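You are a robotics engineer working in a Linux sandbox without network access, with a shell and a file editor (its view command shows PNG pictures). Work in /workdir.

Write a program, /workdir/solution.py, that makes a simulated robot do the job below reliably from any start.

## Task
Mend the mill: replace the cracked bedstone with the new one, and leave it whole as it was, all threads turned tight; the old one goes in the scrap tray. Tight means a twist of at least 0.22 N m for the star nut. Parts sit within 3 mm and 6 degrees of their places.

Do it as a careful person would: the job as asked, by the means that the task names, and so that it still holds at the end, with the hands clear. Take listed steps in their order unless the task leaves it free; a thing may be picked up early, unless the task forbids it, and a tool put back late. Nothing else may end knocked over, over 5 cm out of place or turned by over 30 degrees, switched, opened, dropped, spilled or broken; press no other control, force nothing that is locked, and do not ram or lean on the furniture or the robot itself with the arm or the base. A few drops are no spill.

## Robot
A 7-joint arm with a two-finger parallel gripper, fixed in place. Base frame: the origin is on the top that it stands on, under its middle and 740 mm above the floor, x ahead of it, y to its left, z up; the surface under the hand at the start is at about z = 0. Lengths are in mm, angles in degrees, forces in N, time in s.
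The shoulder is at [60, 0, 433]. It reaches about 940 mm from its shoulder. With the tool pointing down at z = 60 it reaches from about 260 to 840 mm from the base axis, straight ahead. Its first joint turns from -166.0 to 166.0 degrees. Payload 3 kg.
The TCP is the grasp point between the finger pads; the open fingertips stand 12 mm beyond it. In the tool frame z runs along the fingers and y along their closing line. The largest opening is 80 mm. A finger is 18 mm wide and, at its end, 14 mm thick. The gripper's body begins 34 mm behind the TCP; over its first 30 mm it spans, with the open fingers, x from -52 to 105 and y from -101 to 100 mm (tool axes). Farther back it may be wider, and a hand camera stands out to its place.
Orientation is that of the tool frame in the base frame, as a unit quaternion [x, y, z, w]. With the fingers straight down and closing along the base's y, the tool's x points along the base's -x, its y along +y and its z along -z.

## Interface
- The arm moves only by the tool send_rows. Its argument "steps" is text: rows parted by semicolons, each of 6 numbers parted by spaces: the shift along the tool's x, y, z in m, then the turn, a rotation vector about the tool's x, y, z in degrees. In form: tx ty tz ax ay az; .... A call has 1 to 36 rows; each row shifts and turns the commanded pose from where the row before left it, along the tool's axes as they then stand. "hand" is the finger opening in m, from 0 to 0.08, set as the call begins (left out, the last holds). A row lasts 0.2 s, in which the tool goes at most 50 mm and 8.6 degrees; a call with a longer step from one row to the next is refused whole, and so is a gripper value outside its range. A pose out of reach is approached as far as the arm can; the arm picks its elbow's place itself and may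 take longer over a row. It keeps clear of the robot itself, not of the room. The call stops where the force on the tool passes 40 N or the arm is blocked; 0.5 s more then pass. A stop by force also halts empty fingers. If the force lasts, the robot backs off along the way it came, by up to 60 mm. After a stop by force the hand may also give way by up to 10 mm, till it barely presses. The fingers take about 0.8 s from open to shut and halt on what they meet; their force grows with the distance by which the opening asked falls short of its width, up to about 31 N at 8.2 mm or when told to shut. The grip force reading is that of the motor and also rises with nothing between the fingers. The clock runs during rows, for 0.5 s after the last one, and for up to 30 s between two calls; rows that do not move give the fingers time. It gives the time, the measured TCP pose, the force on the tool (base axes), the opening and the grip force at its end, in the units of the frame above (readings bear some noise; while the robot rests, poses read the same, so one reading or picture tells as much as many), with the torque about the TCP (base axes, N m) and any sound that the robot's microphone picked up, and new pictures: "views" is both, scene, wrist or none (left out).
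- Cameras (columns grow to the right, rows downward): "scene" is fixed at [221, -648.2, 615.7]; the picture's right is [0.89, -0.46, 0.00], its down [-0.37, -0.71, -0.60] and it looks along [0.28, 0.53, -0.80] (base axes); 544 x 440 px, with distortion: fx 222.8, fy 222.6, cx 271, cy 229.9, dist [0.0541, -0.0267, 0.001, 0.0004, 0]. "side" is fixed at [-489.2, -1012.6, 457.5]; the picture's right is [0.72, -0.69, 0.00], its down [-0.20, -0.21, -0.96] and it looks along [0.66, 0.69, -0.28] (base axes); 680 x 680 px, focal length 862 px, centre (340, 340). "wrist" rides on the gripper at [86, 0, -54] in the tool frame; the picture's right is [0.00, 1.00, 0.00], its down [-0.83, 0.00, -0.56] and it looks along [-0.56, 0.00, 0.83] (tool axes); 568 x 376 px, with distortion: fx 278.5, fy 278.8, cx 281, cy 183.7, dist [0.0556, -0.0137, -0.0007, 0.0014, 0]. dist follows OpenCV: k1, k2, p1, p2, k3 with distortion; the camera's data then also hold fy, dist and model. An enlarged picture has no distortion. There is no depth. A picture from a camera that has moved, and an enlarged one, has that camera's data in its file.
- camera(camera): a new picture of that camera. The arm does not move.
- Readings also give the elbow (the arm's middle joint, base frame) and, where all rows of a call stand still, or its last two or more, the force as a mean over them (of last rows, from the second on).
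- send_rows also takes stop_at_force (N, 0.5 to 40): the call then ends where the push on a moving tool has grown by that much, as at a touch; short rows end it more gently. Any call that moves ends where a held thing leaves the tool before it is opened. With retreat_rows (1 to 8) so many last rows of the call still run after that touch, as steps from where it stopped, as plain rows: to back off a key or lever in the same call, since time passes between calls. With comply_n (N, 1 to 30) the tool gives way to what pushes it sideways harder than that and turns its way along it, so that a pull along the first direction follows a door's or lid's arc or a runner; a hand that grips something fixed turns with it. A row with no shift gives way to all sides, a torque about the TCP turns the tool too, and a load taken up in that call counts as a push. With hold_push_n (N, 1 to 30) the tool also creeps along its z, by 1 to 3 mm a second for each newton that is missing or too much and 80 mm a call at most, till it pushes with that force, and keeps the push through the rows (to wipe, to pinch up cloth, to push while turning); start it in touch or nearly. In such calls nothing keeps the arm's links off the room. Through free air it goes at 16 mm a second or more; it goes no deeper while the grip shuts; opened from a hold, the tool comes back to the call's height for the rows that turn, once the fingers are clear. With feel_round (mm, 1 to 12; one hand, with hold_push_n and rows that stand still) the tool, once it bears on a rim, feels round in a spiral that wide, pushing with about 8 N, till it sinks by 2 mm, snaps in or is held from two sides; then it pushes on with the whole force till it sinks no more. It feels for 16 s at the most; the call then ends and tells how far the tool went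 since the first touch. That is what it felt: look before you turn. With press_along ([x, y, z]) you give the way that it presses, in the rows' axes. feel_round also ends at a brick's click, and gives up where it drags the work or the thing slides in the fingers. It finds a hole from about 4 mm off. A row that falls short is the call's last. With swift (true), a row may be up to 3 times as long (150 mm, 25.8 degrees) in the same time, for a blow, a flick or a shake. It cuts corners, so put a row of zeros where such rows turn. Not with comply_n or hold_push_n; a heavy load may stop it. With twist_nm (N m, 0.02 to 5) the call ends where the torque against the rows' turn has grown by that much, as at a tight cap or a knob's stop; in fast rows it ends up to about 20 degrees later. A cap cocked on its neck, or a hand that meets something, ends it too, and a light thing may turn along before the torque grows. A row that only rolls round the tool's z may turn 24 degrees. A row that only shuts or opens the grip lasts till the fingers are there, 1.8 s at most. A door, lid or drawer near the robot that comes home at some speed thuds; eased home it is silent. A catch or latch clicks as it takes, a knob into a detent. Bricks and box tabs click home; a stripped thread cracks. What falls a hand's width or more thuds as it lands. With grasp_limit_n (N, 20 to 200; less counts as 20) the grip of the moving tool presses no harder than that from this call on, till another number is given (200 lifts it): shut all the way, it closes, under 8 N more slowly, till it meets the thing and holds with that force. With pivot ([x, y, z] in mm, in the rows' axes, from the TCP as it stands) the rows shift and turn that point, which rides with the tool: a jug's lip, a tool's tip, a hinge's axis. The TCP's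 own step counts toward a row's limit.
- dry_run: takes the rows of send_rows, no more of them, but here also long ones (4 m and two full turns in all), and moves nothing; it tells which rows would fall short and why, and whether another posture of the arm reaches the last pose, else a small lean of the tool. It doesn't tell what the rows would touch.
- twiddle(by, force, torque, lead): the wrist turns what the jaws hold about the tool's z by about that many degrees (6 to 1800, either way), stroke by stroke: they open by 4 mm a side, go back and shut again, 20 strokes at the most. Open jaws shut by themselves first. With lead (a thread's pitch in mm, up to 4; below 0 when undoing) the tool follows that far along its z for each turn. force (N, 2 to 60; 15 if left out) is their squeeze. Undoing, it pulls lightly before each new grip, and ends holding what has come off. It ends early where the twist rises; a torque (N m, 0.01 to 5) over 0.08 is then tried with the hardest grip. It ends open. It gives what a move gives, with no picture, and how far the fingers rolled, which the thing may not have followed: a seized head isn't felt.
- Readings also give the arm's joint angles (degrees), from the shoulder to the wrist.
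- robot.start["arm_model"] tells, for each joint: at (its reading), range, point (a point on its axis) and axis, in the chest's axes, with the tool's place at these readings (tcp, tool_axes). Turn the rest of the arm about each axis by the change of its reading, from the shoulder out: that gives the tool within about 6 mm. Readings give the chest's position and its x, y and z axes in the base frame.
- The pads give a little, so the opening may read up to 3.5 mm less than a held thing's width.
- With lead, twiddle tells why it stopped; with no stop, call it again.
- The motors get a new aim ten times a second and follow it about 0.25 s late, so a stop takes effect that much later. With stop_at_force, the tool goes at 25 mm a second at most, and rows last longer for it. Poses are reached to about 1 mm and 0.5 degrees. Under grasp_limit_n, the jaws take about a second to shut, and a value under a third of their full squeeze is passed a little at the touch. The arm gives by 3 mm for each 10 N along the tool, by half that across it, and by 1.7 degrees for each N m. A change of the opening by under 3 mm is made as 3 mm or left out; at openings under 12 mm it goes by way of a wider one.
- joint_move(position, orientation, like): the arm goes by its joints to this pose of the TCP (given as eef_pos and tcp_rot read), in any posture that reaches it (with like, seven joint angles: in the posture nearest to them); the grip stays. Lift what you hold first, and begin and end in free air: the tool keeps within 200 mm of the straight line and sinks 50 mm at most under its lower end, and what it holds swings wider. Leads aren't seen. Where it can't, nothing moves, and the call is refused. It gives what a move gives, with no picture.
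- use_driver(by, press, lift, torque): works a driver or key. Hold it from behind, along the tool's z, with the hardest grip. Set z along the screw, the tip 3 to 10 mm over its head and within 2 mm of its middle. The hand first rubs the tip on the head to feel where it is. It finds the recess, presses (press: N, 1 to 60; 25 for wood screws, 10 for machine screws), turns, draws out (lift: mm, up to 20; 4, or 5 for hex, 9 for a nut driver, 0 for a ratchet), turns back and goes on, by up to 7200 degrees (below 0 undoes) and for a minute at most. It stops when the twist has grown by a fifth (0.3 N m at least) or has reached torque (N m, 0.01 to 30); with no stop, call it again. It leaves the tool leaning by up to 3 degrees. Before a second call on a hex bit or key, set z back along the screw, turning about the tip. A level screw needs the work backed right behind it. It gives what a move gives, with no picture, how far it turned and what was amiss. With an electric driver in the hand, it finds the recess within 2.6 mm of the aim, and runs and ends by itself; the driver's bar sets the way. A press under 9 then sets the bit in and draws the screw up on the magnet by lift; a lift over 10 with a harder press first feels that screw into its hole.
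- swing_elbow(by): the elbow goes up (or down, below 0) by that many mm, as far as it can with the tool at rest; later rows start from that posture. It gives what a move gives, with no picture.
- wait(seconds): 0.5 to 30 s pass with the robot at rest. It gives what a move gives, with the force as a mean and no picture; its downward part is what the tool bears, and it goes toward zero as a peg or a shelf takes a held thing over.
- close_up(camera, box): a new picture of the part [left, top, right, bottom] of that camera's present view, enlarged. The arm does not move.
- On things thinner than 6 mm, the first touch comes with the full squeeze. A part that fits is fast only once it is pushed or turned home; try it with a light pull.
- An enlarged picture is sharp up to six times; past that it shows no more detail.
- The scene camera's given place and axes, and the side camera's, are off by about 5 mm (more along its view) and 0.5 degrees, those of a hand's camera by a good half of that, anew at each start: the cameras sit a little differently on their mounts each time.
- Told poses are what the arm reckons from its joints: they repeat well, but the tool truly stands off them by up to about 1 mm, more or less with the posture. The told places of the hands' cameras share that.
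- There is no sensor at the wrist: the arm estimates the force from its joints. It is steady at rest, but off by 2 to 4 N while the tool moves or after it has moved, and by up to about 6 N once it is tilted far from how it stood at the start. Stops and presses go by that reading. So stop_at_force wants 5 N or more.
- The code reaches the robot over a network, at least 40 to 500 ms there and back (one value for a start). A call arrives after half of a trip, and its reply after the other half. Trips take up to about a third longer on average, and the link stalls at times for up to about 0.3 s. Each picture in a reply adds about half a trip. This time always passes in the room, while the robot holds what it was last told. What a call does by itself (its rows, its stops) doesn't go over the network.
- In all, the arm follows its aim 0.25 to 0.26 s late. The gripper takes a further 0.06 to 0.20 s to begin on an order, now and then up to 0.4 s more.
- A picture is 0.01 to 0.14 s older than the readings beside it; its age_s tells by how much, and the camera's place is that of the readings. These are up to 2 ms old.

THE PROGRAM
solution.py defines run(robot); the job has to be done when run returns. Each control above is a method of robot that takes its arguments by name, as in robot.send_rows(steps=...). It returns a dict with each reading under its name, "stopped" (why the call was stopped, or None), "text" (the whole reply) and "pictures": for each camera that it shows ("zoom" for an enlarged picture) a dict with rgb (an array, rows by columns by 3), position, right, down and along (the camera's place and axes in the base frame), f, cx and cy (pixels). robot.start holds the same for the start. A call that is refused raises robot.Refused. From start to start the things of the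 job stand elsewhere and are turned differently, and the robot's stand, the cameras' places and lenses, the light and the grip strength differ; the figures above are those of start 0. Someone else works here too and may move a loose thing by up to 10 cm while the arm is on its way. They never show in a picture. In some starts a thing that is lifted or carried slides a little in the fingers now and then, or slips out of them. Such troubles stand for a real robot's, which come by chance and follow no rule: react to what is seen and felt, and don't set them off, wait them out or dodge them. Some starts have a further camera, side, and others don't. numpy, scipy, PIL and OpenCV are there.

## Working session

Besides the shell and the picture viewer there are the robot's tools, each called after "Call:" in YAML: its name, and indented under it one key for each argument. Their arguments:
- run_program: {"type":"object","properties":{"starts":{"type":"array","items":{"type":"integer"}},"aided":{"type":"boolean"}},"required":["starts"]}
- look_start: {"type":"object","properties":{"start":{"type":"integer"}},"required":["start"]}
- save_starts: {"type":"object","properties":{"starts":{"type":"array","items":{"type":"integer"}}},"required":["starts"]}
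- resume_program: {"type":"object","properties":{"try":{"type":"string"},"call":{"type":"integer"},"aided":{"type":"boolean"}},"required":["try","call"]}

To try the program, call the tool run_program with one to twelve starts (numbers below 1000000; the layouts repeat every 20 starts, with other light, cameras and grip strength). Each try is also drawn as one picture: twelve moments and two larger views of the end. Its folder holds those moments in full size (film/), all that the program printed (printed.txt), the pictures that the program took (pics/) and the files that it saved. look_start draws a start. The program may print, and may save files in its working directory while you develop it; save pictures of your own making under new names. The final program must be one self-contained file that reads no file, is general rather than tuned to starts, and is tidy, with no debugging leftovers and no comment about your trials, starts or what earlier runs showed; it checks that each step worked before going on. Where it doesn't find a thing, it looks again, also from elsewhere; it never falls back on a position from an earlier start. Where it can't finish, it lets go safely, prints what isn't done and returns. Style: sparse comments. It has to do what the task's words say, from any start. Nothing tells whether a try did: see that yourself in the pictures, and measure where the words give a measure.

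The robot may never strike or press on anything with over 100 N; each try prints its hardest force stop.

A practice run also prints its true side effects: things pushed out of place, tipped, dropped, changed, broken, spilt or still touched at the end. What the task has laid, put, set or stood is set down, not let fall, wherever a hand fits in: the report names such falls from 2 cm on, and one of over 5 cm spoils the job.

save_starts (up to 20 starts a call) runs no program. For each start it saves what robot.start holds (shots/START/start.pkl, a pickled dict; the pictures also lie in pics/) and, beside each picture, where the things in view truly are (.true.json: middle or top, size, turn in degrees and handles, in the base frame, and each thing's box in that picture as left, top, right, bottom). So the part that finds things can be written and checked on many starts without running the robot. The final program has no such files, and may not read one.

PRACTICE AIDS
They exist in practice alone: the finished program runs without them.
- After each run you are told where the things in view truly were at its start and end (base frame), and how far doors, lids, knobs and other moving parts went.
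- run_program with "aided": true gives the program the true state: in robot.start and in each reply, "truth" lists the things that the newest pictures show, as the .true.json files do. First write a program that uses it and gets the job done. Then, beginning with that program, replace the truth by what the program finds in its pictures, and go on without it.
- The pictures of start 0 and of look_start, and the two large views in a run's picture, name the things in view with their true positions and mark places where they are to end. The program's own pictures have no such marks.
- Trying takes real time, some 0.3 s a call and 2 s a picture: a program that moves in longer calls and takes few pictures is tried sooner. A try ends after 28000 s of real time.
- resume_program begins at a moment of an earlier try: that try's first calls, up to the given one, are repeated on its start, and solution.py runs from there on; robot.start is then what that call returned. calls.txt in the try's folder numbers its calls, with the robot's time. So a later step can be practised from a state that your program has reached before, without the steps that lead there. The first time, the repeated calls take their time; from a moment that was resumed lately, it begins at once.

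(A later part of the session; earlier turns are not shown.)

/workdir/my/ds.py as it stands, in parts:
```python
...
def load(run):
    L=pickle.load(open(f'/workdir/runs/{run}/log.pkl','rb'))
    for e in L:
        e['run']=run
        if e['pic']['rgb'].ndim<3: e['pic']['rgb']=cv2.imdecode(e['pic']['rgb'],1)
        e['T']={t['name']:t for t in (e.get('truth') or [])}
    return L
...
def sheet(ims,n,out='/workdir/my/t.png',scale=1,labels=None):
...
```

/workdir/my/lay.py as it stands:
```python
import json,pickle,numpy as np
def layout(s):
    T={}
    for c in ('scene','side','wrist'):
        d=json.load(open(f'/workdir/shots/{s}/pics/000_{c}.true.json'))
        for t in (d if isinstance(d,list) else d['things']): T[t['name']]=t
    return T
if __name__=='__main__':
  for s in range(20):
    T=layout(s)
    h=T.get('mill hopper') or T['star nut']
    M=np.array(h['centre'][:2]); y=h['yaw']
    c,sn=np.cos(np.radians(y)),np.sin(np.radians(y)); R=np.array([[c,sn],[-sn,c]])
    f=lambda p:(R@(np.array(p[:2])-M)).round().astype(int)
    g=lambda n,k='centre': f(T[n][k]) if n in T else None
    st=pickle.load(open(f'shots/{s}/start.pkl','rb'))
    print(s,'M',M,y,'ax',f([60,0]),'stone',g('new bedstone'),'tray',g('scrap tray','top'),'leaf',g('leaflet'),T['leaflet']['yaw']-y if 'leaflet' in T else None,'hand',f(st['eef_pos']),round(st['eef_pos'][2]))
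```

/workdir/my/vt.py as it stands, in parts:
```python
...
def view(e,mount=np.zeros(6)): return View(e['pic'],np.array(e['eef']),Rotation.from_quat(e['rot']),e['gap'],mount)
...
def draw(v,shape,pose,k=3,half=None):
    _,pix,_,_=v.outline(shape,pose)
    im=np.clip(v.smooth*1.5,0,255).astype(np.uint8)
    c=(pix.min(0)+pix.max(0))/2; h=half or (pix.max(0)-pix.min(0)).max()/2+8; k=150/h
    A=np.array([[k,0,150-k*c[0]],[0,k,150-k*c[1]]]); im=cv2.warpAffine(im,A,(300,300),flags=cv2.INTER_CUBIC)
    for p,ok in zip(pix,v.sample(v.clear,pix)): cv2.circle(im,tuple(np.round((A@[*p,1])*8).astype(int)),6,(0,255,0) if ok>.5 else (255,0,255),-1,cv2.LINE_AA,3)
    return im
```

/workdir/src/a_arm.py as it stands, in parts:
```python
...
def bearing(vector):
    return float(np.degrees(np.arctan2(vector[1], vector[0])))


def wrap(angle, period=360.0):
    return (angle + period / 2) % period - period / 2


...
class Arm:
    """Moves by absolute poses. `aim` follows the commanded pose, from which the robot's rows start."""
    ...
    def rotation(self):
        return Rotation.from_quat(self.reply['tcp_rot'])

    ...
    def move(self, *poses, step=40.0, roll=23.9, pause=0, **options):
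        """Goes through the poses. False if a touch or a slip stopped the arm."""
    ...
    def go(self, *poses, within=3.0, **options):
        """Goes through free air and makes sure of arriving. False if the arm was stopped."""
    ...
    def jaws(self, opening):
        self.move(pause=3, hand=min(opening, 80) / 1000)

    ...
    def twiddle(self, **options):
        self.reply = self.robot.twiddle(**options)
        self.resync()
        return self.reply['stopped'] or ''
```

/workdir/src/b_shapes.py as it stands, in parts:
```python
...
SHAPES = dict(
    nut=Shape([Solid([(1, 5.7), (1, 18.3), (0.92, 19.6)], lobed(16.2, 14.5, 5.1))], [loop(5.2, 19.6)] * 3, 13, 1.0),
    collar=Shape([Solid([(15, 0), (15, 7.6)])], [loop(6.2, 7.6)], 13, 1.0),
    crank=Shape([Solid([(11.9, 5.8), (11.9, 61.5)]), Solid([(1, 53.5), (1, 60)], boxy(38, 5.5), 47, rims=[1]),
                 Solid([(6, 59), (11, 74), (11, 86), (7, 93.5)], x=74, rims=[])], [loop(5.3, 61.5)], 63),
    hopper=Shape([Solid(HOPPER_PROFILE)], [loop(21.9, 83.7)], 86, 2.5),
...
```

```bash
cd /workdir && grep "FIT\|SEARCH\|< see_in_hand\|< update_hold\|< grasp\|> take_off\|> refit\|> scrap\|<!\|twiddle" runs/017_start3/trace.txt | sed 's/^ *//' | cut -c1-150; python my/lay.py 2>/dev/null | head -30
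```

```text
SEARCH mill [401.6,256.9,0.0,90.4,0.0,0.0] support 0.73 ERR [1.6,-1.1,-92.0] yaw 0.4 true tilt 0
FIT mill [398.8,258.0,0.0,90.3,0.0,0.0] support 0.80 ERR [-1.2,-0.0,-92.0] yaw 0.3 true tilt 0
FIT crank [397.4,261.9,148.0,357.4,0.0,0.0] support 0.41 ERR [-2.7,2.2,0.0] yaw -2.6 true tilt 0
SEARCH tray [709.5,238.6,0.0,-0.4,0.0,0.0] support 0.86 ERR [-0.5,0.6,-13.0] yaw -0.4 true tilt 0
SEARCH tray [708.7,238.3,0.0,0.2,0.0,0.0] support 0.89 ERR [-1.3,0.3,-13.0] yaw 0.2 true tilt 0
SEARCH tray [709.0,238.2,0.0,0.1,0.0,0.0] support 0.91 ERR [-1.0,0.2,-13.0] yaw 0.1 true tilt 0
SEARCH tray [707.9,238.7,0.0,0.2,0.0,0.0] support 0.92 ERR [-2.1,0.7,-13.0] yaw 0.2 true tilt 0
SEARCH stone [500.3,339.3,20.0,-25.9,0.0,0.0] support 0.81 ERR [0.3,0.3,0.0] yaw -0.9 true tilt 0
SEARCH stone [500.6,338.6,20.0,66.1,0.0,0.0] support 0.85 ERR [0.6,-0.4,0.0] yaw 1.1 true tilt 0
SEARCH stone [500.4,338.6,20.0,65.7,0.0,0.0] support 0.64 ERR [0.4,-0.4,-0.0] yaw 0.7 true tilt 0
SEARCH stone [500.1,339.8,20.0,4.4,0.0,0.0] support 0.45 ERR [0.1,0.8,0.0] yaw 29.4 true tilt 0
> take_off star nut
FIT nut [399.5,258.2,167.5,360.1,0.0,0.0] support 0.69 ERR [-0.5,0.2,0.5] yaw 0.1 true tilt 0
FIT nut [400.6,257.7,177.1,180.1,0.9,0.3] support 0.57 ERR [0.6,-0.3,0.1] yaw -0.6 true tilt 0
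< see_in_hand [0.5,1.7,-0.9,0.3] 
< grasp None Hold([0.0,0.0,0.0],0.0,0.0)
FIT nut [418.7,68.9,102.5,-45.0,0.7,0.6] support 0.74 ERR [-0.3,1.0,0.5] yaw 0.6 true tilt 0
< see_in_hand [0.6,1.9,-0.7,0.6] 
< update_hold None Hold([0.0,0.0,0.0],0.0,0.0)
FIT nut [418.8,68.5,13.0,-44.6,0.0,0.0] support 0.74 ERR [-0.2,0.5,0.0] yaw 0.4 true tilt 0
> take_off collar
FIT collar [400.4,258.3,159.5,360.0,0.0,0.0] support 0.68 ERR [-0.6,0.3,-0.5] yaw -0.0 true tilt 1
FIT collar [398.9,258.9,160.3,-0.0,0.7,360.0] support 0.51 ERR [-1.2,-0.1,0.3] yaw -2.0 true tilt 1
< see_in_hand [-0.2,-0.5,-0.7,360.0] 
< grasp None Hold([-1.3,-0.0,-0.3],0.0,360.0)
FIT collar [538.6,99.9,102.9,-45.0,0.8,360.0] support 0.92 ERR [-0.5,1.0,-0.1] yaw -2.0 true tilt 1
< see_in_hand [-0.7,-0.0,-0.8,360.0] 
< update_hold None Hold([-1.3,0.0,-0.3],0.0,360.0)
FIT collar [538.0,100.3,13.0,315.0,0.0,0.0] support 0.92 ERR [-0.0,0.3,0.0] yaw -2.0 true tilt 0
> take_off crank
FIT crank [398.7,258.1,150.5,359.2,0.0,0.0] support 0.57 ERR [-1.3,-0.4,2.5] yaw -0.8 true tilt 1
FIT crank [402.0,258.5,148.1,-0.8,10.7,359.3] support 0.44 ERR [-1.6,-0.4,-6.5] yaw -1.5 true tilt 1
< see_in_hand None 
< grasp None Hold([-0.0,-0.0,0.6],0.0,360.0)
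FIT crank [509.0,37.4,143.9,-0.0,35.1,359.1] support 0.78 ERR [0.0,-1.2,-0.5] yaw -1.9 true tilt 35
< see_in_hand [-0.3,1.1,-0.1,359.1] 
< update_hold None Hold([-0.0,0.0,0.6],0.0,359.1)
FIT crank [508.9,37.9,54.3,360.6,35.0,0.0] support 0.77 ERR [0.1,0.1,-0.0] yaw -0.4 true tilt 35
> take_off hopper
FIT hopper [400.0,258.3,135.6,360.0,0.0,0.0] support 0.84 ERR [0.0,0.3,-0.4] yaw -0.0 true tilt 0
FIT hopper [401.6,258.0,133.1,-0.0,1.5,360.0] support 0.67 ERR [0.4,-0.0,-2.9] yaw -0.0 true tilt 0
< see_in_hand [-1.6,3.6,-1.5,360.0] 
< grasp None Hold([0.3,0.0,0.7],0.0,360.0)
FIT hopper [418.4,-52.7,171.9,-90.0,0.1,360.0] support 0.72 ERR [0.4,-0.6,-3.1] yaw -0.0 true tilt 1
< see_in_hand [-0.3,3.1,-0.1,360.0] 
< update_hold None Hold([0.3,0.0,0.7],0.0,360.0)
FIT hopper [417.6,-52.5,86.0,270.0,0.0,0.0] support 0.85 ERR [-0.4,-0.5,0.0] yaw -0.0 true tilt 0
> take_off runner stone
FIT runner [400.0,258.3,91.3,360.1,0.0,0.0] support 0.81 ERR [-0.0,0.3,-1.7] yaw 0.1 true tilt 0
FIT runner [399.9,259.6,91.7,-90.0,-4.7,449.8] support 0.78 ERR [-0.1,0.7,-1.2] yaw -0.2 true tilt 0
< see_in_hand [-0.1,2.1,49.7,449.8] 
< grasp None Hold([-0.7,0.0,0.2],45.0,450.1)
FIT runner [658.9,7.6,109.4,-0.0,1.9,450.2] support 0.85 ERR [-0.4,0.6,-0.6] yaw 0.2 true tilt 0
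< see_in_hand [-1.2,1.0,43.1,450.2] 
< update_hold None Hold([-1.7,0.0,-0.9],38.5,450.2)
FIT runner [657.8,7.7,20.0,449.8,0.0,0.0] support 0.80 ERR [-0.2,0.7,0.0] yaw -0.2 true tilt 0
> scrap
FIT old [399.6,258.2,77.9,357.2,0.0,0.0] support 0.75 ERR [-0.4,0.2,2.9] yaw -2.8 true tilt 0
FIT old [400.6,258.2,73.8,-90.0,0.1,449.9] support 0.76 ERR [0.6,0.2,-1.2] yaw -0.2 true tilt 0
< see_in_hand [0.2,0.6,44.9,449.9] 
< grasp None Hold([0.5,-0.0,-0.1],45.0,447.2)
FIT old [708.4,236.8,120.3,135.2,-12.3,450.4] support 0.92 ERR [-0.3,-0.6,-0.5] yaw 0.5 true tilt 12
< see_in_hand [0.3,0.6,45.3,450.4] 
< update_hold None Hold([0.5,0.0,-0.1],45.0,450.4)
FIT old [708.3,237.8,24.0,585.0,0.0,0.0] support 0.95 ERR [0.3,-0.2,0.0] yaw 0.0 true tilt 0
FIT tray [711.3,237.6,0.0,0.2,0.0,0.0] support 0.93 ERR [1.3,-0.4,-13.0] yaw 0.2 true tilt 0
> refit new bedstone
FIT stone [499.8,339.1,20.0,-25.7,0.0,0.0] support 0.90 ERR [-0.2,0.1,-0.0] yaw -0.7 true tilt 0
FIT stone [499.8,338.8,19.4,-0.0,-0.4,-25.6] support 0.93 ERR [-0.1,-0.2,-0.6] yaw -0.6 true tilt 0
< see_in_hand [-0.7,-0.0,45.4,-25.6] 
< grasp None Hold([-0.2,0.0,-0.4],45.0,-25.6)
FIT stone [398.1,257.9,212.1,-64.4,-0.6,-25.2] support 0.85 ERR [0.2,0.8,-0.9] yaw -0.6 true tilt 0
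< see_in_hand [-0.8,0.1,45.6,-25.2] 
< update_hold None Hold([-0.2,0.0,-0.4],45.0,-25.2)
FIT stone [400.5,258.2,76.8,-91.7,0.0,0.0] support 0.79 ERR [0.5,0.2,1.8] yaw -1.7 true tilt 0
> refit runner stone
FIT runner [657.2,7.7,20.0,450.0,0.0,0.0] support 0.90 ERR [-0.8,0.7,0.0] yaw -0.0 true tilt 0
FIT runner [657.6,8.8,19.5,-0.0,2.7,450.0] support 0.85 ERR [-0.9,0.8,-0.5] yaw -0.0 true tilt 0
< see_in_hand [-1.1,0.3,42.3,450.0] 
< grasp None Hold([-0.4,-0.0,0.1],45.0,450.0)
FIT runner [400.0,257.5,212.3,-90.0,2.5,449.9] support 0.85 ERR [0.0,-0.0,-0.7] yaw -0.1 true tilt 0
< see_in_hand [-1.3,0.6,42.5,449.9] 
< update_hold None Hold([-0.4,0.0,0.1],45.0,449.9)
FIT runner [399.4,257.7,91.6,360.0,0.0,0.0] support 0.76 ERR [0.4,-0.3,-1.4] yaw 0.0 true tilt 0
> refit hopper
FIT hopper [417.6,-52.6,86.0,270.0,0.0,0.0] support 0.85 ERR [-0.4,-0.6,0.0] yaw -0.0 true tilt 0
FIT hopper [418.7,-53.1,83.6,-90.0,-0.1,360.0] support 0.77 ERR [-0.3,-1.2,-2.4] yaw -0.0 true tilt 0
< see_in_hand [-0.5,2.1,0.1,360.0] 
< grasp None Hold([-0.1,-0.0,-0.3],0.0,360.0)
FIT hopper [400.2,258.5,276.4,-0.0,-0.1,360.0] support 0.73 ERR [1.3,0.5,-2.6] yaw -0.0 true tilt 0
< see_in_hand [-0.5,1.9,0.1,360.0] 
< update_hold None Hold([-0.1,0.0,-0.3],0.0,360.0)
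FIT hopper [399.2,257.6,135.3,360.0,0.0,0.0] support 0.84 ERR [0.2,0.6,-0.7] yaw -0.0 true tilt 0
> refit crank
FIT crank [508.9,37.5,54.3,360.6,35.0,0.0] support 0.79 ERR [0.1,-0.2,-0.0] yaw -0.4 true tilt 35
FIT crank [508.6,38.1,54.1,0.6,34.4,361.4] support 0.72 ERR [0.1,1.2,-0.0] yaw 2.0 true tilt 35
< see_in_hand [0.6,0.7,0.6,361.4] 
< grasp None Hold([0.6,-0.0,0.3],0.0,360.0)
FIT crank [399.5,257.7,255.5,-0.0,0.1,360.5] support 0.77 ERR [0.5,1.0,-0.6] yaw 1.5 true tilt 1
< see_in_hand [0.1,0.8,-0.1,360.5] 
< update_hold None Hold([0.6,0.0,0.3],0.0,360.5)
FIT crank [398.8,257.9,149.9,359.8,0.0,0.0] support 0.64 ERR [-1.2,0.7,1.9] yaw 0.8 true tilt 1
> refit collar
FIT collar [537.6,100.9,13.0,315.0,0.0,0.0] support 0.91 ERR [-0.4,0.9,0.0] yaw -2.0 true tilt 0
FIT collar [537.1,101.1,13.1,-45.0,0.5,360.0] support 0.91 ERR [-1.0,1.2,0.1] yaw -2.0 true tilt 0
< see_in_hand [0.7,-0.4,-0.5,360.0] 
< grasp None Hold([0.3,0.0,-0.3],0.0,360.0)
FIT collar [399.0,257.1,206.4,-0.0,-0.4,360.0] support 0.77 ERR [-0.9,0.1,0.4] yaw -2.0 true tilt 0
< see_in_hand [0.3,-0.4,0.4,360.0] 
< update_hold None Hold([0.3,0.0,-0.3],0.0,360.0)
FIT collar [400.2,258.0,159.0,360.0,0.0,0.0] support 0.69 ERR [0.2,-0.0,-1.0] yaw -2.0 true tilt 1
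> refit star nut
FIT nut [418.5,68.1,13.0,-44.2,0.0,0.0] support 0.73 ERR [-0.5,0.1,0.0] yaw 0.8 true tilt 0
FIT nut [410.8,65.3,17.1,15.8,3.4,-0.4] support 0.68 ERR [-8.4,-2.8,4.1] yaw 0.4 true tilt 0
< see_in_hand [8.6,-2.9,-3.4,-0.4] 
< grasp None Hold([0.5,0.0,1.2],0.0,0.0)
FIT nut [399.3,257.3,206.7,-0.0,0.8,-0.4] support 0.73 ERR [-1.7,0.3,0.7] yaw -0.4 true tilt 0
< see_in_hand [1.5,0.8,-0.8,-0.4] 
< update_hold None Hold([0.5,0.0,1.2],0.0,0.0)
FIT nut [399.4,258.0,176.6,-0.3,0.0,0.0] support 0.73 ERR [-0.6,0.0,0.6] yaw -0.3 true tilt 0
752s twiddle 496.0 [399.4,257.3,166.8,38.4,0.1] e [0.0,0.0,0.0] F [0.3,1.5,0.2] Tz -0.04 gap 55.1 j3 -9.7 the twist at the wrist rose to the torque as
FIT nut [399.7,257.8,167.5,-20.1,0.0,0.0] support 0.64 ERR [-0.3,-0.2,0.5] yaw -0.1 true tilt 0
0 M [ 158. -350.] -90.0 ax [-350  -98] stone [ 122 -115] tray [238   7] leaf [ 91 227] -5.0 hand [ 76 158] 406
1 M [500. 158.] 0.0 ax [-440 -158] stone [ 168 -106] tray [310 -20] leaf [-66 280] 8.0 hand [27 14] 365
2 M [550. 108.] 0.0 ax [-490 -108] stone [  97 -100] tray [238 -27] leaf None None hand [-224 -362] 458
3 M [400. 258.] 0.0 ax [-340 -258] stone [100  81] tray [310 -20] leaf None None hand [-221  260] 410
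4 M [450.  58.] 0.0 ax [-390  -58] stone [ 150 -142] tray [310 -20] leaf None None hand [ -65 -394] 359
5 M [ 465. -313.] -45.0 ax [-508  -65] stone [ 192 -147] tray [310 -20] leaf None None hand [-121 -375] 397
6 M [550. 158.] 0.0 ax [-490 -158] stone [ 131 -153] tray [310 -20] leaf [ 20 251] 2.0 hand [-175  250] 357
7 M [450.  58.] 0.0 ax [-390  -58] stone [129  57] tray [310 -20] leaf [-92 270] -2.0 hand [0 0] 400
8 M [500. 158.] 0.0 ax [-440 -158] stone [ 236 -117] tray [210  27] leaf None None hand [-24 -64] 424
9 M [450. 108.] 0.0 ax [-390 -108] stone [ 185 -122] tray [218  19] leaf [-87 259] 11.0 hand [-38 149] 445
10 M [500. 158.] 0.0 ax [-440 -158] stone [170 -65] tray [310 -20] leaf None None hand [-83 -11] 450
11 M [350. 208.] 0.0 ax [-290 -208] stone [148  48] tray [310 -20] leaf None None hand [  55 -165] 456
12 M [500.  58.] 0.0 ax [-440  -58] stone [  63 -161] tray [310 -20] leaf [ 27 281] 0.0 hand [-62 151] 383
13 M [171. 324.] 45.0 ax [-308 -151] stone [ 143 -182] tray [202   1] leaf [117 288] -8.0 hand [ 74 120] 443
14 M [350. 108.] 0.0 ax [-290 -108] stone [241  29] tray [ 235 -126] leaf None None hand [ 61 -56] 457
15 M [450. 158.] 0.0 ax [-390 -158] stone [   0 -143] tray [310 -20] leaf None None hand [  79 -102] 429
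16 M [ 501. -277.] -45.0 ax [-508 -116] stone [  33 -146] tray [310 -21] leaf [  4 245] -3.0 hand [-205   30] 410
17 M [430. -65.] -45.0 ax [-308 -216] stone [178  25] tray [310 -21] leaf None None hand [ 145 -159] 448
18 M [ 430. -207.] -45.0 ax [-408 -115] stone [129 -45] tray [310 -20] leaf None None hand [ -99 -359] 391
19 M [450. 158.] 0.0 ax [-390 -158] stone [134 -45] tray [310 -20] leaf None None hand [-165  122] 433
```

```bash
cd /workdir && tail -14 runs/017_start3/calls.txt | cut -c1-200; tail -32 runs/017_start3/trace.txt | cut -c1-200; ls runs/017_start3
```

```text
367 683.3 s send_rows
368 686.6 s send_rows
369 688.3 s send_rows
370 691.4 s send_rows
371 693.4 s send_rows
372 697.2 s send_rows
373 699.2 s send_rows
374 702.2 s send_rows
375 752.3 s twiddle
376 753.9 s send_rows
377 755.8 s send_rows
378 757.5 s send_rows
379 758.6 s send_rows
380 760.2 s send_rows
  651s twist_nm [399.7,257.9,174.5,-60.0,0.0] e [0.2,0.2,0.3] F [-1.8,5.4,1.6] Tz -0.02 gap 35.4 j3 3.0 
  654s pause,hand [399.7,257.9,174.5,-60.0,0.0] e [0.1,0.2,0.3] F [-0.4,0.9,1.7] Tz -0.02 gap 49.6 j3 2.9 
  657s move [399.7,257.9,174.5,180.0,0.0] e [0.4,-0.5,0.0] F [-0.7,0.1,0.1] Tz -0.02 gap 49.6 j3 42.9 
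  658s pause,hand [399.7,257.9,174.5,180.0,0.0] e [0.6,-0.3,0.2] F [-0.7,2.5,0.2] Tz -0.01 gap 35.4 j3 42.8 
  662s twist_nm [399.7,257.9,173.5,-60.0,0.0] e [-0.0,0.3,0.3] F [-1.2,5.4,-0.5] Tz 0.04 gap 35.4 j3 1.5 
  664s pause,hand [399.7,257.9,173.5,-60.0,0.0] e [-0.0,0.3,0.3] F [-0.2,1.6,-0.4] Tz 0.03 gap 49.6 j3 1.4 
  667s move [399.7,257.9,173.5,180.0,0.0] e [1.1,-0.2,0.0] F [1.4,1.0,-0.3] Tz 0.06 gap 49.6 j3 42.0 
  668s pause,hand [399.7,257.9,173.5,180.0,0.0] e [0.8,0.2,0.1] F [1.3,2.5,0.5] Tz 0.02 gap 35.4 j3 42.0 
  671s twist_nm [399.7,257.9,172.5,-60.0,0.0] e [0.1,0.5,0.0] F [-4.3,2.7,1.3] Tz 0.02 gap 35.4 j3 0.0 
  674s pause,hand [399.7,257.9,172.5,-60.0,0.0] e [0.1,0.5,-0.1] F [0.3,1.0,0.0] Tz 0.05 gap 50.3 j3 0.1 
  676s move [399.7,257.9,172.5,180.0,0.0] e [1.0,0.3,-0.3] F [0.9,1.8,0.6] Tz 0.01 gap 50.3 j3 41.1 
  678s pause,hand [399.7,257.9,172.5,180.0,0.0] e [1.0,0.2,-0.4] F [-0.2,4.4,0.7] Tz 0.02 gap 35.7 j3 41.0 
  681s twist_nm [399.7,257.9,171.5,-60.0,0.0] e [-0.1,0.5,-0.2] F [-4.6,4.7,2.6] Tz 0.01 gap 35.7 j3 -0.9 
  683s pause,hand [399.7,257.9,171.5,-60.0,0.0] e [-0.1,0.5,-0.3] F [-0.1,-1.0,2.1] Tz 0.0 gap 49.6 j3 -0.8 
  687s move [399.7,257.9,171.5,180.0,0.0] e [0.8,-0.7,-0.8] F [-0.3,0.8,0.0] Tz -0.05 gap 49.6 j3 40.4 
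  688s pause,hand [399.7,257.9,171.5,180.0,0.0] e [0.7,0.0,-0.7] F [0.1,3.1,0.1] Tz -0.08 gap 35.7 j3 40.3 
  691s twist_nm [399.7,257.9,170.5,-60.0,0.0] e [-0.0,0.2,-0.9] F [-4.6,1.7,0.8] Tz -0.08 gap 35.7 j3 -1.9 
  693s pause,hand [399.7,257.9,170.5,-60.0,0.0] e [-0.0,0.2,-0.9] F [0.0,0.3,0.9] Tz -0.04 gap 49.6 j3 -1.9 
  697s move [399.7,257.9,170.5,180.0,0.0] e [0.2,-0.3,-0.6] F [0.1,1.2,1.5] Tz -0.1 gap 49.6 j3 39.7 
  699s pause,hand [399.7,257.9,170.5,180.0,0.0] e [0.3,0.0,-0.6] F [0.7,3.3,2.0] Tz -0.12 gap 35.7 j3 39.7 
  702s twist_nm [399.7,257.9,169.5,-60.0,0.0] e [0.1,0.0,-0.4] F [0.2,0.9,-0.1] Tz -0.05 gap 35.7 j3 -2.5 
  752s twiddle 496.0 [399.4,257.3,166.8,38.4,0.1] e [0.0,0.0,0.0] F [0.3,1.5,0.2] Tz -0.04 gap 55.1 j3 -9.7 the twist at the wrist rose to the torque asked for
  754s pause,hand [399.4,257.3,166.8,38.4,0.1] e [0.1,-0.1,0.0] F [-0.4,1.5,-0.9] Tz -0.09 gap 50.0 j3 -7.7 
  756s move [399.4,257.3,166.8,-0.0,0.0] e [0.3,-0.5,-0.3] F [1.0,2.0,1.2] Tz -0.02 gap 50.0 j3 -13.9 
  > see_on_spindle star nut
    758s move [399.7,257.9,225.0,-0.0,0.0] e [0.2,-0.4,0.4] F [-0.4,0.9,0.7] Tz 0.0 gap 50.0 j3 -18.7 
    759s views [399.7,257.9,225.0,-0.0,0.0] e [0.2,-0.4,0.3] F [-0.4,0.8,0.8] Tz -0.01 gap 50.0 j3 -18.7 
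    PIC 57
    FIT nut [399.7,257.8,167.5,-20.1,0.0,0.0] support 0.64 ERR [-0.3,-0.2,0.5] yaw -0.1 true tilt 0
  < see_on_spindle [399.7,257.9,167.5,-20.1,0.0,0.0] 
< screw_on True 
760s move [399.7,257.9,305.0,-0.0,0.0] e [0.5,-0.5,0.1] F [1.9,0.6,-0.6] Tz -0.07 gap 50.0 j3 -18.1 
calls.txt
film
film.png
log.pkl
pics
printed.txt
solution.py
trace.txt
```

```bash
cd /workdir && cp solution.py my/solution_017_dev.py && cat src/a_arm.py > solution.py && cat >> solution.py <<'EOF'


def run(robot):
    arm = Arm(robot)
    x, y = 399.7, 257.9
    def rep(tag, pic=False):
        if pic:
            arm.move(views='wrist')
        r = arm.reply
        t = {t['name']: t for t in r.get('truth') or []}
        yaw = bearing(arm.rotation.as_matrix()[:, 1]) - 90
        print(tag, 'aim', round(arm.aim[3], 1), 'is', round(wrap(yaw), 2), 'Tz', r['wrist_torque'][2], 'gap', r['finger_gap'],
              [(k[:6], t[k]['yaw'], t[k].get('centre', [0, 0, 0])[2]) for k in ('star nut', 'mill crank') if k in t], r['stopped'] or '', [l for l in r['text'].split('\n') if 'heard' in l])
    rep('start', True)
    arm.go([x, y, 200, 130, 0], hand=0.055)
    arm.go([x, y, 167.3, 130, 0]); rep('down')
    for yaw in (120, 110, 104, 102, 101, 100):
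        arm.move([x, y, 167.3, yaw, 0], pause=2); rep('free')
    arm.jaws(0); rep('shut', True)
    for k in range(1, 46):
        arm.move([x, y, 167.3, 100 - (0.5 * k if k < 16 else 8 + (k - 16) * 1.5), 0], pause=2); rep('turn', k % 3 == 0)
        if abs(arm.reply['wrist_torque'][2]) > 2: break
    arm.jaws(55); rep('open', True)
EOF
python -m py_compile solution.py
```

```text
(no output)
```

Call:
resume_program:
  try: "017_start3"
  call: 379
  aided: true

```text
start 3: the program ran to its end; ended at 866 s after 73 calls; force stops 0; side effects: none; picture: runs/018_start3/film.png
truly, at the start (base frame, mm): new bedstone middle [500.0, 339.0, 9.0], turned 65.0 degrees; runner stone middle [400.0, 258.0, 81.0], turned 0.0 degrees; mill hopper middle [400.0, 258.0, 92.0], turned 0.0 degrees; mill crank middle [437.0, 258.0, 132.0], turned 0.0 degrees; brass collar middle [400.0, 258.0, 150.0], turned 0.0 degrees; star nut middle [400.0, 258.0, 164.0], turned 0.0 degrees; scrap tray top [710.0, 238.0, 4.0], turned 0.0 degrees
truly, at the end (base frame, mm): new bedstone middle [400.0, 258.0, 64.0], turned 0.0 degrees; runner stone middle [400.0, 258.0, 82.0], turned -1.0 degrees; mill hopper middle [399.0, 257.0, 92.0], turned 0.0 degrees; mill crank middle [436.0, 257.0, 132.0], turned -2.0 degrees; brass collar middle [400.0, 258.0, 150.0], turned 1.0 degrees; star nut middle [400.0, 258.0, 164.0], turned -39.0 degrees; cracked bedstone middle [708.0, 238.0, 13.0], turned -135.0 degrees; scrap tray top [710.0, 238.0, 4.0], turned 0.0 degrees; leaflet middle [496.0, 551.0, 133.0], turned 9.0 degrees; peg board middle [110.0, 328.0, 27.0], turned 0.0 degrees; scrap tray middle [710.0, 238.0, 13.0], turned 0.0 degrees
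0)]  []
turn aim 84.5 is 85.54 Tz 0.68 gap 36.7 [('star n', -31.0, 164.0), ('mill c', -2.0, 132.0)]  []
turn aim 83.0 is 84.57 Tz 0.98 gap 36.7 [('star n', -32.0, 164.0), ('mill c', -2.0, 132.0)]  []
turn aim 81.5 is 83.35 Tz 0.93 gap 37.1 [('star n', -33.0, 164.0), ('mill c', -2.0, 132.0)]  []
turn aim 80.0 is 81.49 Tz 0.57 gap 37.1 [('star n', -34.0, 164.0), ('mill c', -2.0, 132.0)]  []
turn aim 78.5 is 80.34 Tz 0.83 gap 37.4 [('star n', -35.0, 164.0), ('mill c', -2.0, 132.0)]  []
turn aim 77.0 is 78.55 Tz 0.85 gap 37.7 [('star n', -35.0, 164.0), ('mill c', -2.0, 132.0)]  []
turn aim 75.5 is 76.77 Tz 0.61 gap 37.7 [('star n', -36.0, 164.0), ('mill c', -2.0, 132.0)]  []
turn aim 74.0 is 75.62 Tz 0.96 gap 38.1 [('star n', -36.0, 164.0), ('mill c', -2.0, 132.0)]  []
turn aim 72.5 is 74.48 Tz 1.09 gap 37.7 [('star n', -37.0, 164.0), ('mill c', -2.0, 132.0)]  []
turn aim 71.0 is 71.77 Tz 0.58 gap 37.1 [('star n', -37.0, 164.0), ('mill c', -2.0, 132.0)]  []
turn aim 69.5 is 70.46 Tz 0.53 gap 37.4 [('star n', -37.0, 164.0), ('mill c', -2.0, 132.0)]  []
turn aim 68.0 is 68.9 Tz 0.55 gap 37.7 [('star n', -37.0, 164.0), ('mill c', -2.0, 132.0)]  []
turn aim 66.5 is 67.41 Tz 0.5 gap 38.1 [('star n', -38.0, 164.0), ('mill c', -2.0, 132.0)]  []
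turn aim 65.0 is 66.08 Tz 0.64 gap 38.1 [('star n', -38.0, 164.0), ('mill c', -2.0, 132.0)]  []
turn aim 63.5 is 64.52 Tz 0.6 gap 38.4 [('star n', -38.0, 164.0), ('mill c', -2.0, 132.0)]  []
turn aim 62.0 is 62.93 Tz 0.46 gap 38.4 [('star n', -38.0, 164.0), ('mill c', -2.0, 132.0)]  []
turn aim 60.5 is 61.69 Tz 0.68 gap 38.8 [('star n', -38.0, 164.0), ('mill c', -2.0, 132.0)]  []
turn aim 59.0 is 60.1 Tz 0.77 gap 38.8 [('star n', -39.0, 164.0), ('mill c', -2.0, 132.0)]  []
turn aim 57.5 is 58.41 Tz 0.37 gap 38.8 [('star n', -39.0, 164.0), ('mill c', -2.0, 132.0)]  []
turn aim 56.0 is 57.33 Tz 0.61 gap 38.8 [('star n', -39.0, 164.0), ('mill c', -2.0, 132.0)]  []
turn aim 54.5 is 55.44 Tz 0.37 gap 38.8 [('star n', -39.0, 164.0), ('mill c', -2.0, 132.0)]  []
turn aim 53.0 is 53.75 Tz 0.45 gap 38.8 [('star n', -39.0, 164.0), ('mill c', -2.0, 132.0)]  []
turn aim 51.5 is 52.31 Tz 0.54 gap 38.8 [('star n', -39.0, 164.0), ('mill c', -2.0, 132.0)]  []
turn aim 50.0 is 50.82 Tz 0.25 gap 38.8 [('star n', -39.0, 164.0), ('mill c', -2.0, 132.0)]  []
turn aim 48.5 is 49.03 Tz 0.23 gap 38.8 [('star n', -40.0, 164.0), ('mill c', -2.0, 132.0)]  []
open aim 48.5 is 48.41 Tz 0.04 gap 54.7 [('star n', -39.0, 164.0), ('mill c', -2.0, 132.0)]  []
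```

```bash
cd /workdir && head -30 runs/018_start3/printed.txt | cut -c1-130; cp my/solution_017_dev.py solution.py
```

```text
start aim 0.2 is 0.23 Tz 0.0 gap 50.0 [('star n', -20.0, 164.0), ('mill c', -1.0, 132.0)]  []
down aim 130.0 is 129.69 Tz 0.01 gap 55.1 [('star n', -20.0, 164.0), ('mill c', -1.0, 132.0)]  []
free aim 120.0 is 120.1 Tz -0.08 gap 55.1 [('star n', -20.0, 164.0), ('mill c', -1.0, 132.0)]  []
free aim 110.0 is 109.95 Tz -0.03 gap 55.1 [('star n', -20.0, 164.0), ('mill c', -1.0, 132.0)]  []
free aim 104.0 is 103.97 Tz 0.03 gap 55.1 [('star n', -20.0, 164.0), ('mill c', -1.0, 132.0)]  []
free aim 102.0 is 102.09 Tz 0.02 gap 55.1 [('star n', -20.0, 164.0), ('mill c', -1.0, 132.0)]  []
free aim 101.0 is 101.12 Tz 0.02 gap 55.1 [('star n', -20.0, 164.0), ('mill c', -1.0, 132.0)]  []
free aim 100.0 is 100.14 Tz 0.04 gap 55.1 [('star n', -20.0, 164.0), ('mill c', -1.0, 132.0)]  []
shut aim 100.0 is 99.98 Tz -0.13 gap 36.0 [('star n', -20.0, 164.0), ('mill c', -1.0, 132.0)]  []
turn aim 99.5 is 99.82 Tz 0.28 gap 36.0 [('star n', -20.0, 164.0), ('mill c', -1.0, 132.0)]  []
turn aim 99.0 is 99.66 Tz 0.11 gap 36.0 [('star n', -20.0, 164.0), ('mill c', -1.0, 132.0)]  []
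turn aim 98.5 is 99.41 Tz 0.37 gap 36.0 [('star n', -21.0, 164.0), ('mill c', -1.0, 132.0)]  []
turn aim 98.0 is 98.76 Tz 0.78 gap 36.0 [('star n', -21.0, 164.0), ('mill c', -1.0, 132.0)]  []
turn aim 97.5 is 98.6 Tz 0.32 gap 36.0 [('star n', -21.0, 164.0), ('mill c', -1.0, 132.0)]  []
turn aim 97.0 is 98.03 Tz 0.47 gap 36.0 [('star n', -22.0, 164.0), ('mill c', -1.0, 132.0)]  []
turn aim 96.5 is 97.54 Tz 0.61 gap 36.0 [('star n', -22.0, 164.0), ('mill c', -2.0, 132.0)]  []
turn aim 96.0 is 97.13 Tz 0.78 gap 36.0 [('star n', -23.0, 164.0), ('mill c', -2.0, 132.0)]  []
turn aim 95.5 is 96.32 Tz 0.47 gap 36.0 [('star n', -23.0, 164.0), ('mill c', -2.0, 132.0)]  []
turn aim 95.0 is 96.0 Tz 0.32 gap 36.0 [('star n', -23.0, 164.0), ('mill c', -2.0, 132.0)]  []
turn aim 94.5 is 95.59 Tz 0.8 gap 36.0 [('star n', -24.0, 164.0), ('mill c', -2.0, 132.0)]  []
turn aim 94.0 is 94.94 Tz 0.65 gap 36.0 [('star n', -24.0, 164.0), ('mill c', -2.0, 132.0)]  []
turn aim 93.5 is 94.62 Tz 0.6 gap 36.0 [('star n', -25.0, 164.0), ('mill c', -2.0, 132.0)]  []
turn aim 93.0 is 94.13 Tz 0.74 gap 36.0 [('star n', -25.0, 164.0), ('mill c', -2.0, 132.0)]  []
turn aim 92.5 is 93.56 Tz 0.53 gap 36.0 [('star n', -26.0, 164.0), ('mill c', -2.0, 132.0)]  []
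turn aim 92.0 is 93.08 Tz 0.74 gap 36.0 [('star n', -26.0, 164.0), ('mill c', -2.0, 132.0)]  []
turn aim 90.5 is 91.94 Tz 0.59 gap 36.0 [('star n', -27.0, 164.0), ('mill c', -2.0, 132.0)]  []
turn aim 89.0 is 90.08 Tz 0.39 gap 36.4 [('star n', -28.0, 164.0), ('mill c', -2.0, 132.0)]  []
turn aim 87.5 is 89.19 Tz 1.03 gap 36.4 [('star n', -29.0, 164.0), ('mill c', -2.0, 132.0)]  []
turn aim 86.0 is 87.73 Tz 0.82 gap 36.7 [('star n', -30.0, 164.0), ('mill c', -2.0, 132.0)]  []
turn aim 84.5 is 85.54 Tz 0.68 gap 36.7 [('star n', -31.0, 164.0), ('mill c', -2.0, 132.0)]  []
```

```bash
cd /workdir && python - <<'EOF'
import pickle,glob
for f in sorted(glob.glob('runs/01[3-7]*/log.pkl')):
    try: L=pickle.load(open(f,'rb'))
    except Exception as e: print(f,e); continue
    ys=[(t['yaw'],t.get('centre',[0,0,0])[2]) for it in L if isinstance(it,dict) for t in (it.get('truth') or []) if t['name']=='star nut']
    cs=[t['yaw'] for it in L if isinstance(it,dict) for t in (it.get('truth') or []) if t['name']=='mill crank']
    print(f,ys[:1],ys[-1:],cs[:1],cs[-1:])
EOF
grep -h twiddle runs/01[3-7]*/trace.txt | cut -c1-200 | tail -20
```

```text
runs/013_start12/log.pkl [(0.0, 164.0)] [(179.0, 164.0)] [0.0] [179.0]
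runs/015_start0/log.pkl [(-90.0, 164.0)] [(40.0, 193.0)] [-90.0] [-90.0]
runs/015_start11/log.pkl [(0.0, 164.0)] [(-140.0, 164.0)] [0.0] [0.0]
runs/015_start13/log.pkl [(45.0, 164.0)] [(-82.0, 164.0)] [45.0] [45.0]
runs/015_start14/log.pkl [(0.0, 164.0)] [(1.0, -711.0)] [0.0] [-85.0]
runs/015_start17/log.pkl [(-45.0, 164.0)] [(-172.0, 164.0)] [-45.0] [-45.0]
runs/015_start3/log.pkl [(0.0, 164.0)] [(-165.0, 10.0)] [0.0] [-45.0]
runs/015_start5/log.pkl [(-45.0, 164.0)] [(150.0, 10.0)] [-45.0] [-135.0]
runs/015_start8/log.pkl [(0.0, 164.0)] [(-135.0, 164.0)] [0.0] [0.0]
runs/017_start12/log.pkl [(0.0, 164.0)] [(-18.0, 164.0)] [0.0] [0.0]
runs/017_start3/log.pkl [(0.0, 164.0)] [(-20.0, 164.0)] [0.0] [-1.0]
  140 twiddle [499.4, 57.8, 183.4, 240.0, 0.0] e [0.0, 0.0, 0.0] F [0.7, -1.4, 0.3] Tz -0.16 gap 35.7 it has come off its thread and is still held
  634 twiddle [499.3, 57.7, 166.1, 58.0, -0.0] e [0.0, 0.0, 0.0] F [-1.2, 2.4, -1.2] Tz -0.06 gap 55.1 the twist at the wrist rose to the torque asked for
  140 twiddle [158.1, -350.0, 184.0, 160.3, 0.5] e [0.0, 0.0, 0.0] F [-0.9, 1.3, -0.7] Tz -0.08 gap 35.7 it has come off its thread and is still held
  130 twiddle [349.8, 208.1, 183.9, 270.2, 0.2] e [0.0, 0.0, 0.0] F [1.3, 1.2, -0.3] Tz 0.0 gap 35.7 it has come off its thread and is still held
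  589 twiddle [350.2, 208.0, 166.3, 39.2, 0.4] e [0.0, 0.0, 0.0] F [0.7, 1.2, 0.4] Tz 0.03 gap 54.9 the twist at the wrist rose to the torque asked for
  132 twiddle [171.3, 324.1, 183.3, 304.7, 0.0] e [0.0, 0.0, 0.0] F [0.4, -0.2, -0.7] Tz -0.13 gap 35.7 it has come off its thread and is still held
  556 twiddle [171.1, 323.5, 172.1, 99.0, -0.3] e [0.0, 0.0, 0.0] F [0.3, 0.4, 0.7] Tz -0.02 gap 54.9 the twist at the wrist rose to the torque asked for
  128 twiddle [350.2, 107.8, 183.5, 210.0, 0.1] e [0.0, 0.0, 0.0] F [-0.8, -0.8, -2.3] Tz -0.12 gap 35.6 it has come off its thread and is still held
  148 twiddle [429.6, -64.4, 182.4, 224.9, 0.0] e [0.0, 0.0, 0.0] F [0.8, 1.2, 1.4] Tz -0.06 gap 35.8 it has come off its thread and is still held
  681 twiddle [429.9, -64.7, 166.0, 8.3, 0.4] e [0.0, 0.0, 0.0] F [-1.5, 1.9, 0.7] Tz 0.26 gap 54.9 the twist at the wrist rose to the torque asked for
  144 twiddle [400.0, 258.5, 183.9, 270.1, -0.1] e [0.0, 0.0, 0.0] F [-0.5, 1.3, -0.4] Tz -0.05 gap 35.7 it has come off its thread and is still held
  140 twiddle [466.2, -312.6, 182.4, 195.1, 0.4] e [0.0, 0.0, 0.0] F [-1.7, 1.0, -3.9] Tz 0.05 gap 35.9 it has come off its thread and is still held
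  130 twiddle [499.5, 158.5, 182.6, 249.6, 0.0] e [0.0, 0.0, 0.0] F [-0.4, 0.7, -0.6] Tz -0.08 gap 35.8 it has come off its thread and is still held
  586 twiddle [500.4, 158.9, 166.2, 45.2, -0.1] e [0.0, 0.0, 0.0] F [1.1, -3.0, 1.9] Tz 0.02 gap 55.0 the twist at the wrist rose to the torque asked for
  742s twiddle 475.0 [500.5,58.7,168.1,40.1,0.5] e [0.0,0.0,0.0] F [-0.9,3.1,-0.3] Tz -0.19 gap 55.1 j3 -5.9 the twist at the wrist rose to the torque asked for
  752s twiddle 496.0 [399.4,257.3,166.8,38.4,0.1] e [0.0,0.0,0.0] F [0.3,1.5,0.2] Tz -0.04 gap 55.1 j3 -9.7 the twist at the wrist rose to the torque asked for
```

```bash
cd /workdir
cat my/ds.py my/vt.py | head -70; grep -n "PIC\|FIT old\|FIT stone\|FIT runner\|FIT crank" runs/017_start12/trace.txt | grep -B1 "FIT" | grep -v "^--" | sed 's/^[0-9]*: *//' | paste - - | cut -c1-150
```

```text
import pickle,glob,cv2,numpy as np
def load(run):
    L=pickle.load(open(f'/workdir/runs/{run}/log.pkl','rb'))
    for e in L:
        e['run']=run
        if e['pic']['rgb'].ndim<3: e['pic']['rgb']=cv2.imdecode(e['pic']['rgb'],1)
        e['T']={t['name']:t for t in (e.get('truth') or [])}
    return L
RUNS=['013_start12']+[f'015_start{s}' for s in (0,3,5,8,11,13,14,17)]
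def sheet(ims,n,out='/workdir/my/t.png',scale=1,labels=None):
    P=[]
    for k,i in enumerate(ims):
        i=cv2.resize(np.ascontiguousarray(i[...,::-1]),None,fx=scale,fy=scale,interpolation=cv2.INTER_AREA if scale<1 else cv2.INTER_CUBIC)
        if labels: cv2.putText(i,str(labels[k]),(3,12),0,.42,(0,255,255),1)
        P.append(i)
    h=max(p.shape[0] for p in P); w=max(p.shape[1] for p in P)
    P=[cv2.copyMakeBorder(p,0,h-p.shape[0],0,w-p.shape[1],0) for p in P]
    while len(P)%n: P.append(P[0]*0)
    cv2.imwrite(out,np.vstack([np.hstack(P[k:k+n]) for k in range(0,len(P),n)]))
import sys,os; sys.path.insert(0,'/workdir/my'); import ds,numpy as np,cv2,pickle
G={}
exec(compile(''.join(open(f'/workdir/src/{f}').read() for f in ('a_arm.py','b_shapes.py','c_view.py')),'v','exec'),G:=globals())
NAME=dict(nut='star nut',collar='brass collar',crank='mill crank',hopper='mill hopper',runner='runner stone',stone='new bedstone',old='cracked bedstone')
UPC=dict(nut=3,collar=9,hopper=44,runner=11,stone=11,old=11)
def view(e,mount=np.zeros(6)): return View(e['pic'],np.array(e['eef']),Rotation.from_quat(e['rot']),e['gap'],mount)
def true_pose(e,k):
    t=e['T'].get(NAME[k])
    if t is None: return None
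    if k=='crank':
        return np.r_[np.array(t['centre'])+tipped(t['yaw'],t['tilt']).apply([-37,0,16]),t['yaw'],t['tilt'],0]
    return np.r_[np.array(t['centre'])+UPC[k]*UP,t['yaw'],0,0]
def mill_pose(L):
    t=L[0]['T']['mill hopper']; return np.array([*t['centre'][:2],0,t['yaw'],0,0.])
def draw(v,shape,pose,k=3,half=None):
    _,pix,_,_=v.outline(shape,pose)
    im=np.clip(v.smooth*1.5,0,255).astype(np.uint8)
    c=(pix.min(0)+pix.max(0))/2; h=half or (pix.max(0)-pix.min(0)).max()/2+8; k=150/h
    A=np.array([[k,0,150-k*c[0]],[0,k,150-k*c[1]]]); im=cv2.warpAffine(im,A,(300,300),flags=cv2.INTER_CUBIC)
    for p,ok in zip(pix,v.sample(v.clear,pix)): cv2.circle(im,tuple(np.round((A@[*p,1])*8).astype(int)),6,(0,255,0) if ok>.5 else (255,0,255),-1,cv2.LINE_AA,3)
    return im
PIC 1	FIT crank [499.6,57.9,148.0,360.0,0.0,0.0] support 0.33 ERR [-0.4,-0.0,0.0] yaw 0.0 true tilt 0
PIC 16	FIT crank [498.5,58.5,150.6,359.4,0.0,0.0] support 0.56 ERR [-1.5,0.1,2.6] yaw -0.6 true tilt 1
PIC 17	FIT crank [504.8,58.3,142.6,-0.6,9.6,360.1] support 0.46 ERR [1.7,-0.0,-11.4] yaw -0.5 true tilt 1
PIC 18	FIT crank [700.7,-160.8,144.4,-134.9,35.1,359.2] support 0.85 ERR [-0.5,0.6,0.0] yaw -1.7 true tilt 35
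PIC 19	FIT crank [701.9,-161.5,54.3,226.0,35.0,0.0] support 0.77 ERR [0.2,0.4,-0.0] yaw -0.0 true tilt 35
PIC 24	FIT runner [500.3,58.9,92.0,360.0,0.0,0.0] support 0.77 ERR [0.3,0.9,-1.0] yaw 0.0 true tilt 0
PIC 25	FIT runner [500.5,60.7,92.8,-89.9,-4.1,450.1] support 0.82 ERR [0.5,1.9,-0.2] yaw 0.2 true tilt 0
PIC 26	FIT runner [400.3,-41.1,109.0,-89.9,0.5,450.1] support 0.88 ERR [0.3,1.0,-1.0] yaw 0.3 true tilt 0
PIC 27	FIT runner [400.3,-40.3,20.0,359.9,0.0,0.0] support 0.84 ERR [0.3,0.7,0.0] yaw -0.1 true tilt 0
PIC 28	FIT old [500.5,58.9,81.4,357.9,0.0,0.0] support 0.77 ERR [0.5,0.9,6.4] yaw -2.1 true tilt 0
PIC 29	FIT old [500.1,62.9,77.0,-89.9,-7.2,449.6] support 0.71 ERR [0.1,3.5,2.1] yaw -0.3 true tilt 0
PIC 30	FIT old [809.0,38.6,120.5,135.1,-12.0,449.9] support 0.93 ERR [0.4,0.2,-0.3] yaw -0.1 true tilt 12
PIC 31	FIT old [808.2,40.0,24.0,584.9,0.0,0.0] support 0.94 ERR [0.2,0.0,0.0] yaw -0.1 true tilt 0
PIC 33	FIT stone [563.2,-102.6,20.0,-9.8,0.0,0.0] support 0.92 ERR [0.2,0.4,-0.0] yaw 0.2 true tilt 0
PIC 34	FIT stone [564.1,-103.1,19.8,-119.9,-0.6,109.6] support 0.95 ERR [0.1,0.8,-0.2] yaw -0.3 true tilt 0
PIC 35	FIT stone [500.6,58.0,212.3,-110.0,-0.6,109.9] support 0.86 ERR [0.5,0.9,0.3] yaw -0.1 true tilt 0
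PIC 36	FIT stone [500.2,59.0,76.8,-0.8,0.0,0.0] support 0.80 ERR [0.2,1.0,1.8] yaw -0.8 true tilt 0
PIC 37	FIT runner [400.6,-40.2,20.0,360.1,0.0,0.0] support 0.84 ERR [0.6,0.8,0.0] yaw 0.1 true tilt 0
PIC 38	FIT runner [401.0,-40.2,19.5,-89.9,-0.1,449.9] support 0.92 ERR [-0.0,0.7,-0.5] yaw -0.0 true tilt 0
PIC 40	FIT runner [398.3,-41.4,20.0,354.4,0.0,0.0] support 0.85 ERR [0.3,0.6,0.0] yaw 0.4 true tilt 0
PIC 41	FIT runner [398.4,-41.8,20.2,-119.9,2.1,474.1] support 0.91 ERR [0.6,0.6,0.2] yaw 0.2 true tilt 0
PIC 42	FIT runner [499.9,59.0,211.8,-114.2,-2.0,474.9] support 0.90 ERR [0.7,0.7,-0.1] yaw -0.3 true tilt 3
PIC 43	FIT runner [499.8,58.7,92.5,360.3,0.0,0.0] support 0.75 ERR [0.8,0.7,-0.5] yaw 0.3 true tilt 0
PIC 48	FIT crank [702.2,-161.7,54.3,226.0,35.0,0.0] support 0.80 ERR [0.5,0.1,-0.0] yaw -0.0 true tilt 35
PIC 49	FIT crank [702.3,-161.8,54.5,-134.0,34.9,360.1] support 0.79 ERR [0.6,-0.0,0.2] yaw 0.0 true tilt 35
PIC 50	FIT crank [499.2,58.7,256.6,0.1,2.3,360.4] support 0.77 ERR [-0.5,1.0,0.1] yaw 0.5 true tilt 3
PIC 51	FIT crank [498.4,58.6,150.7,359.1,0.0,0.0] support 0.53 ERR [-1.6,0.1,2.7] yaw -0.9 true tilt 0
```

```bash
cd /workdir && cat > my/t18.py <<'EOF'
exec(open('/workdir/my/vt.py').read())
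L=ds.load('017_start12'); L3=ds.load('017_start3')
ims=[];lab=[]
for L_,i in ((L,1),(L,16),(L,28),(L,36),(L,24),(L,29)):
    e=L_[i]; v=view(e,e['mount'])
    k,p,s=e['fits'][-1]
    ims.append(draw(v,SHAPES[k],p)); lab.append(f'{i} {k} {s:.2f}')
ds.sheet(ims,3,labels=lab,scale=1.2)
EOF
python my/t18.py
```

```text
(no output)
```

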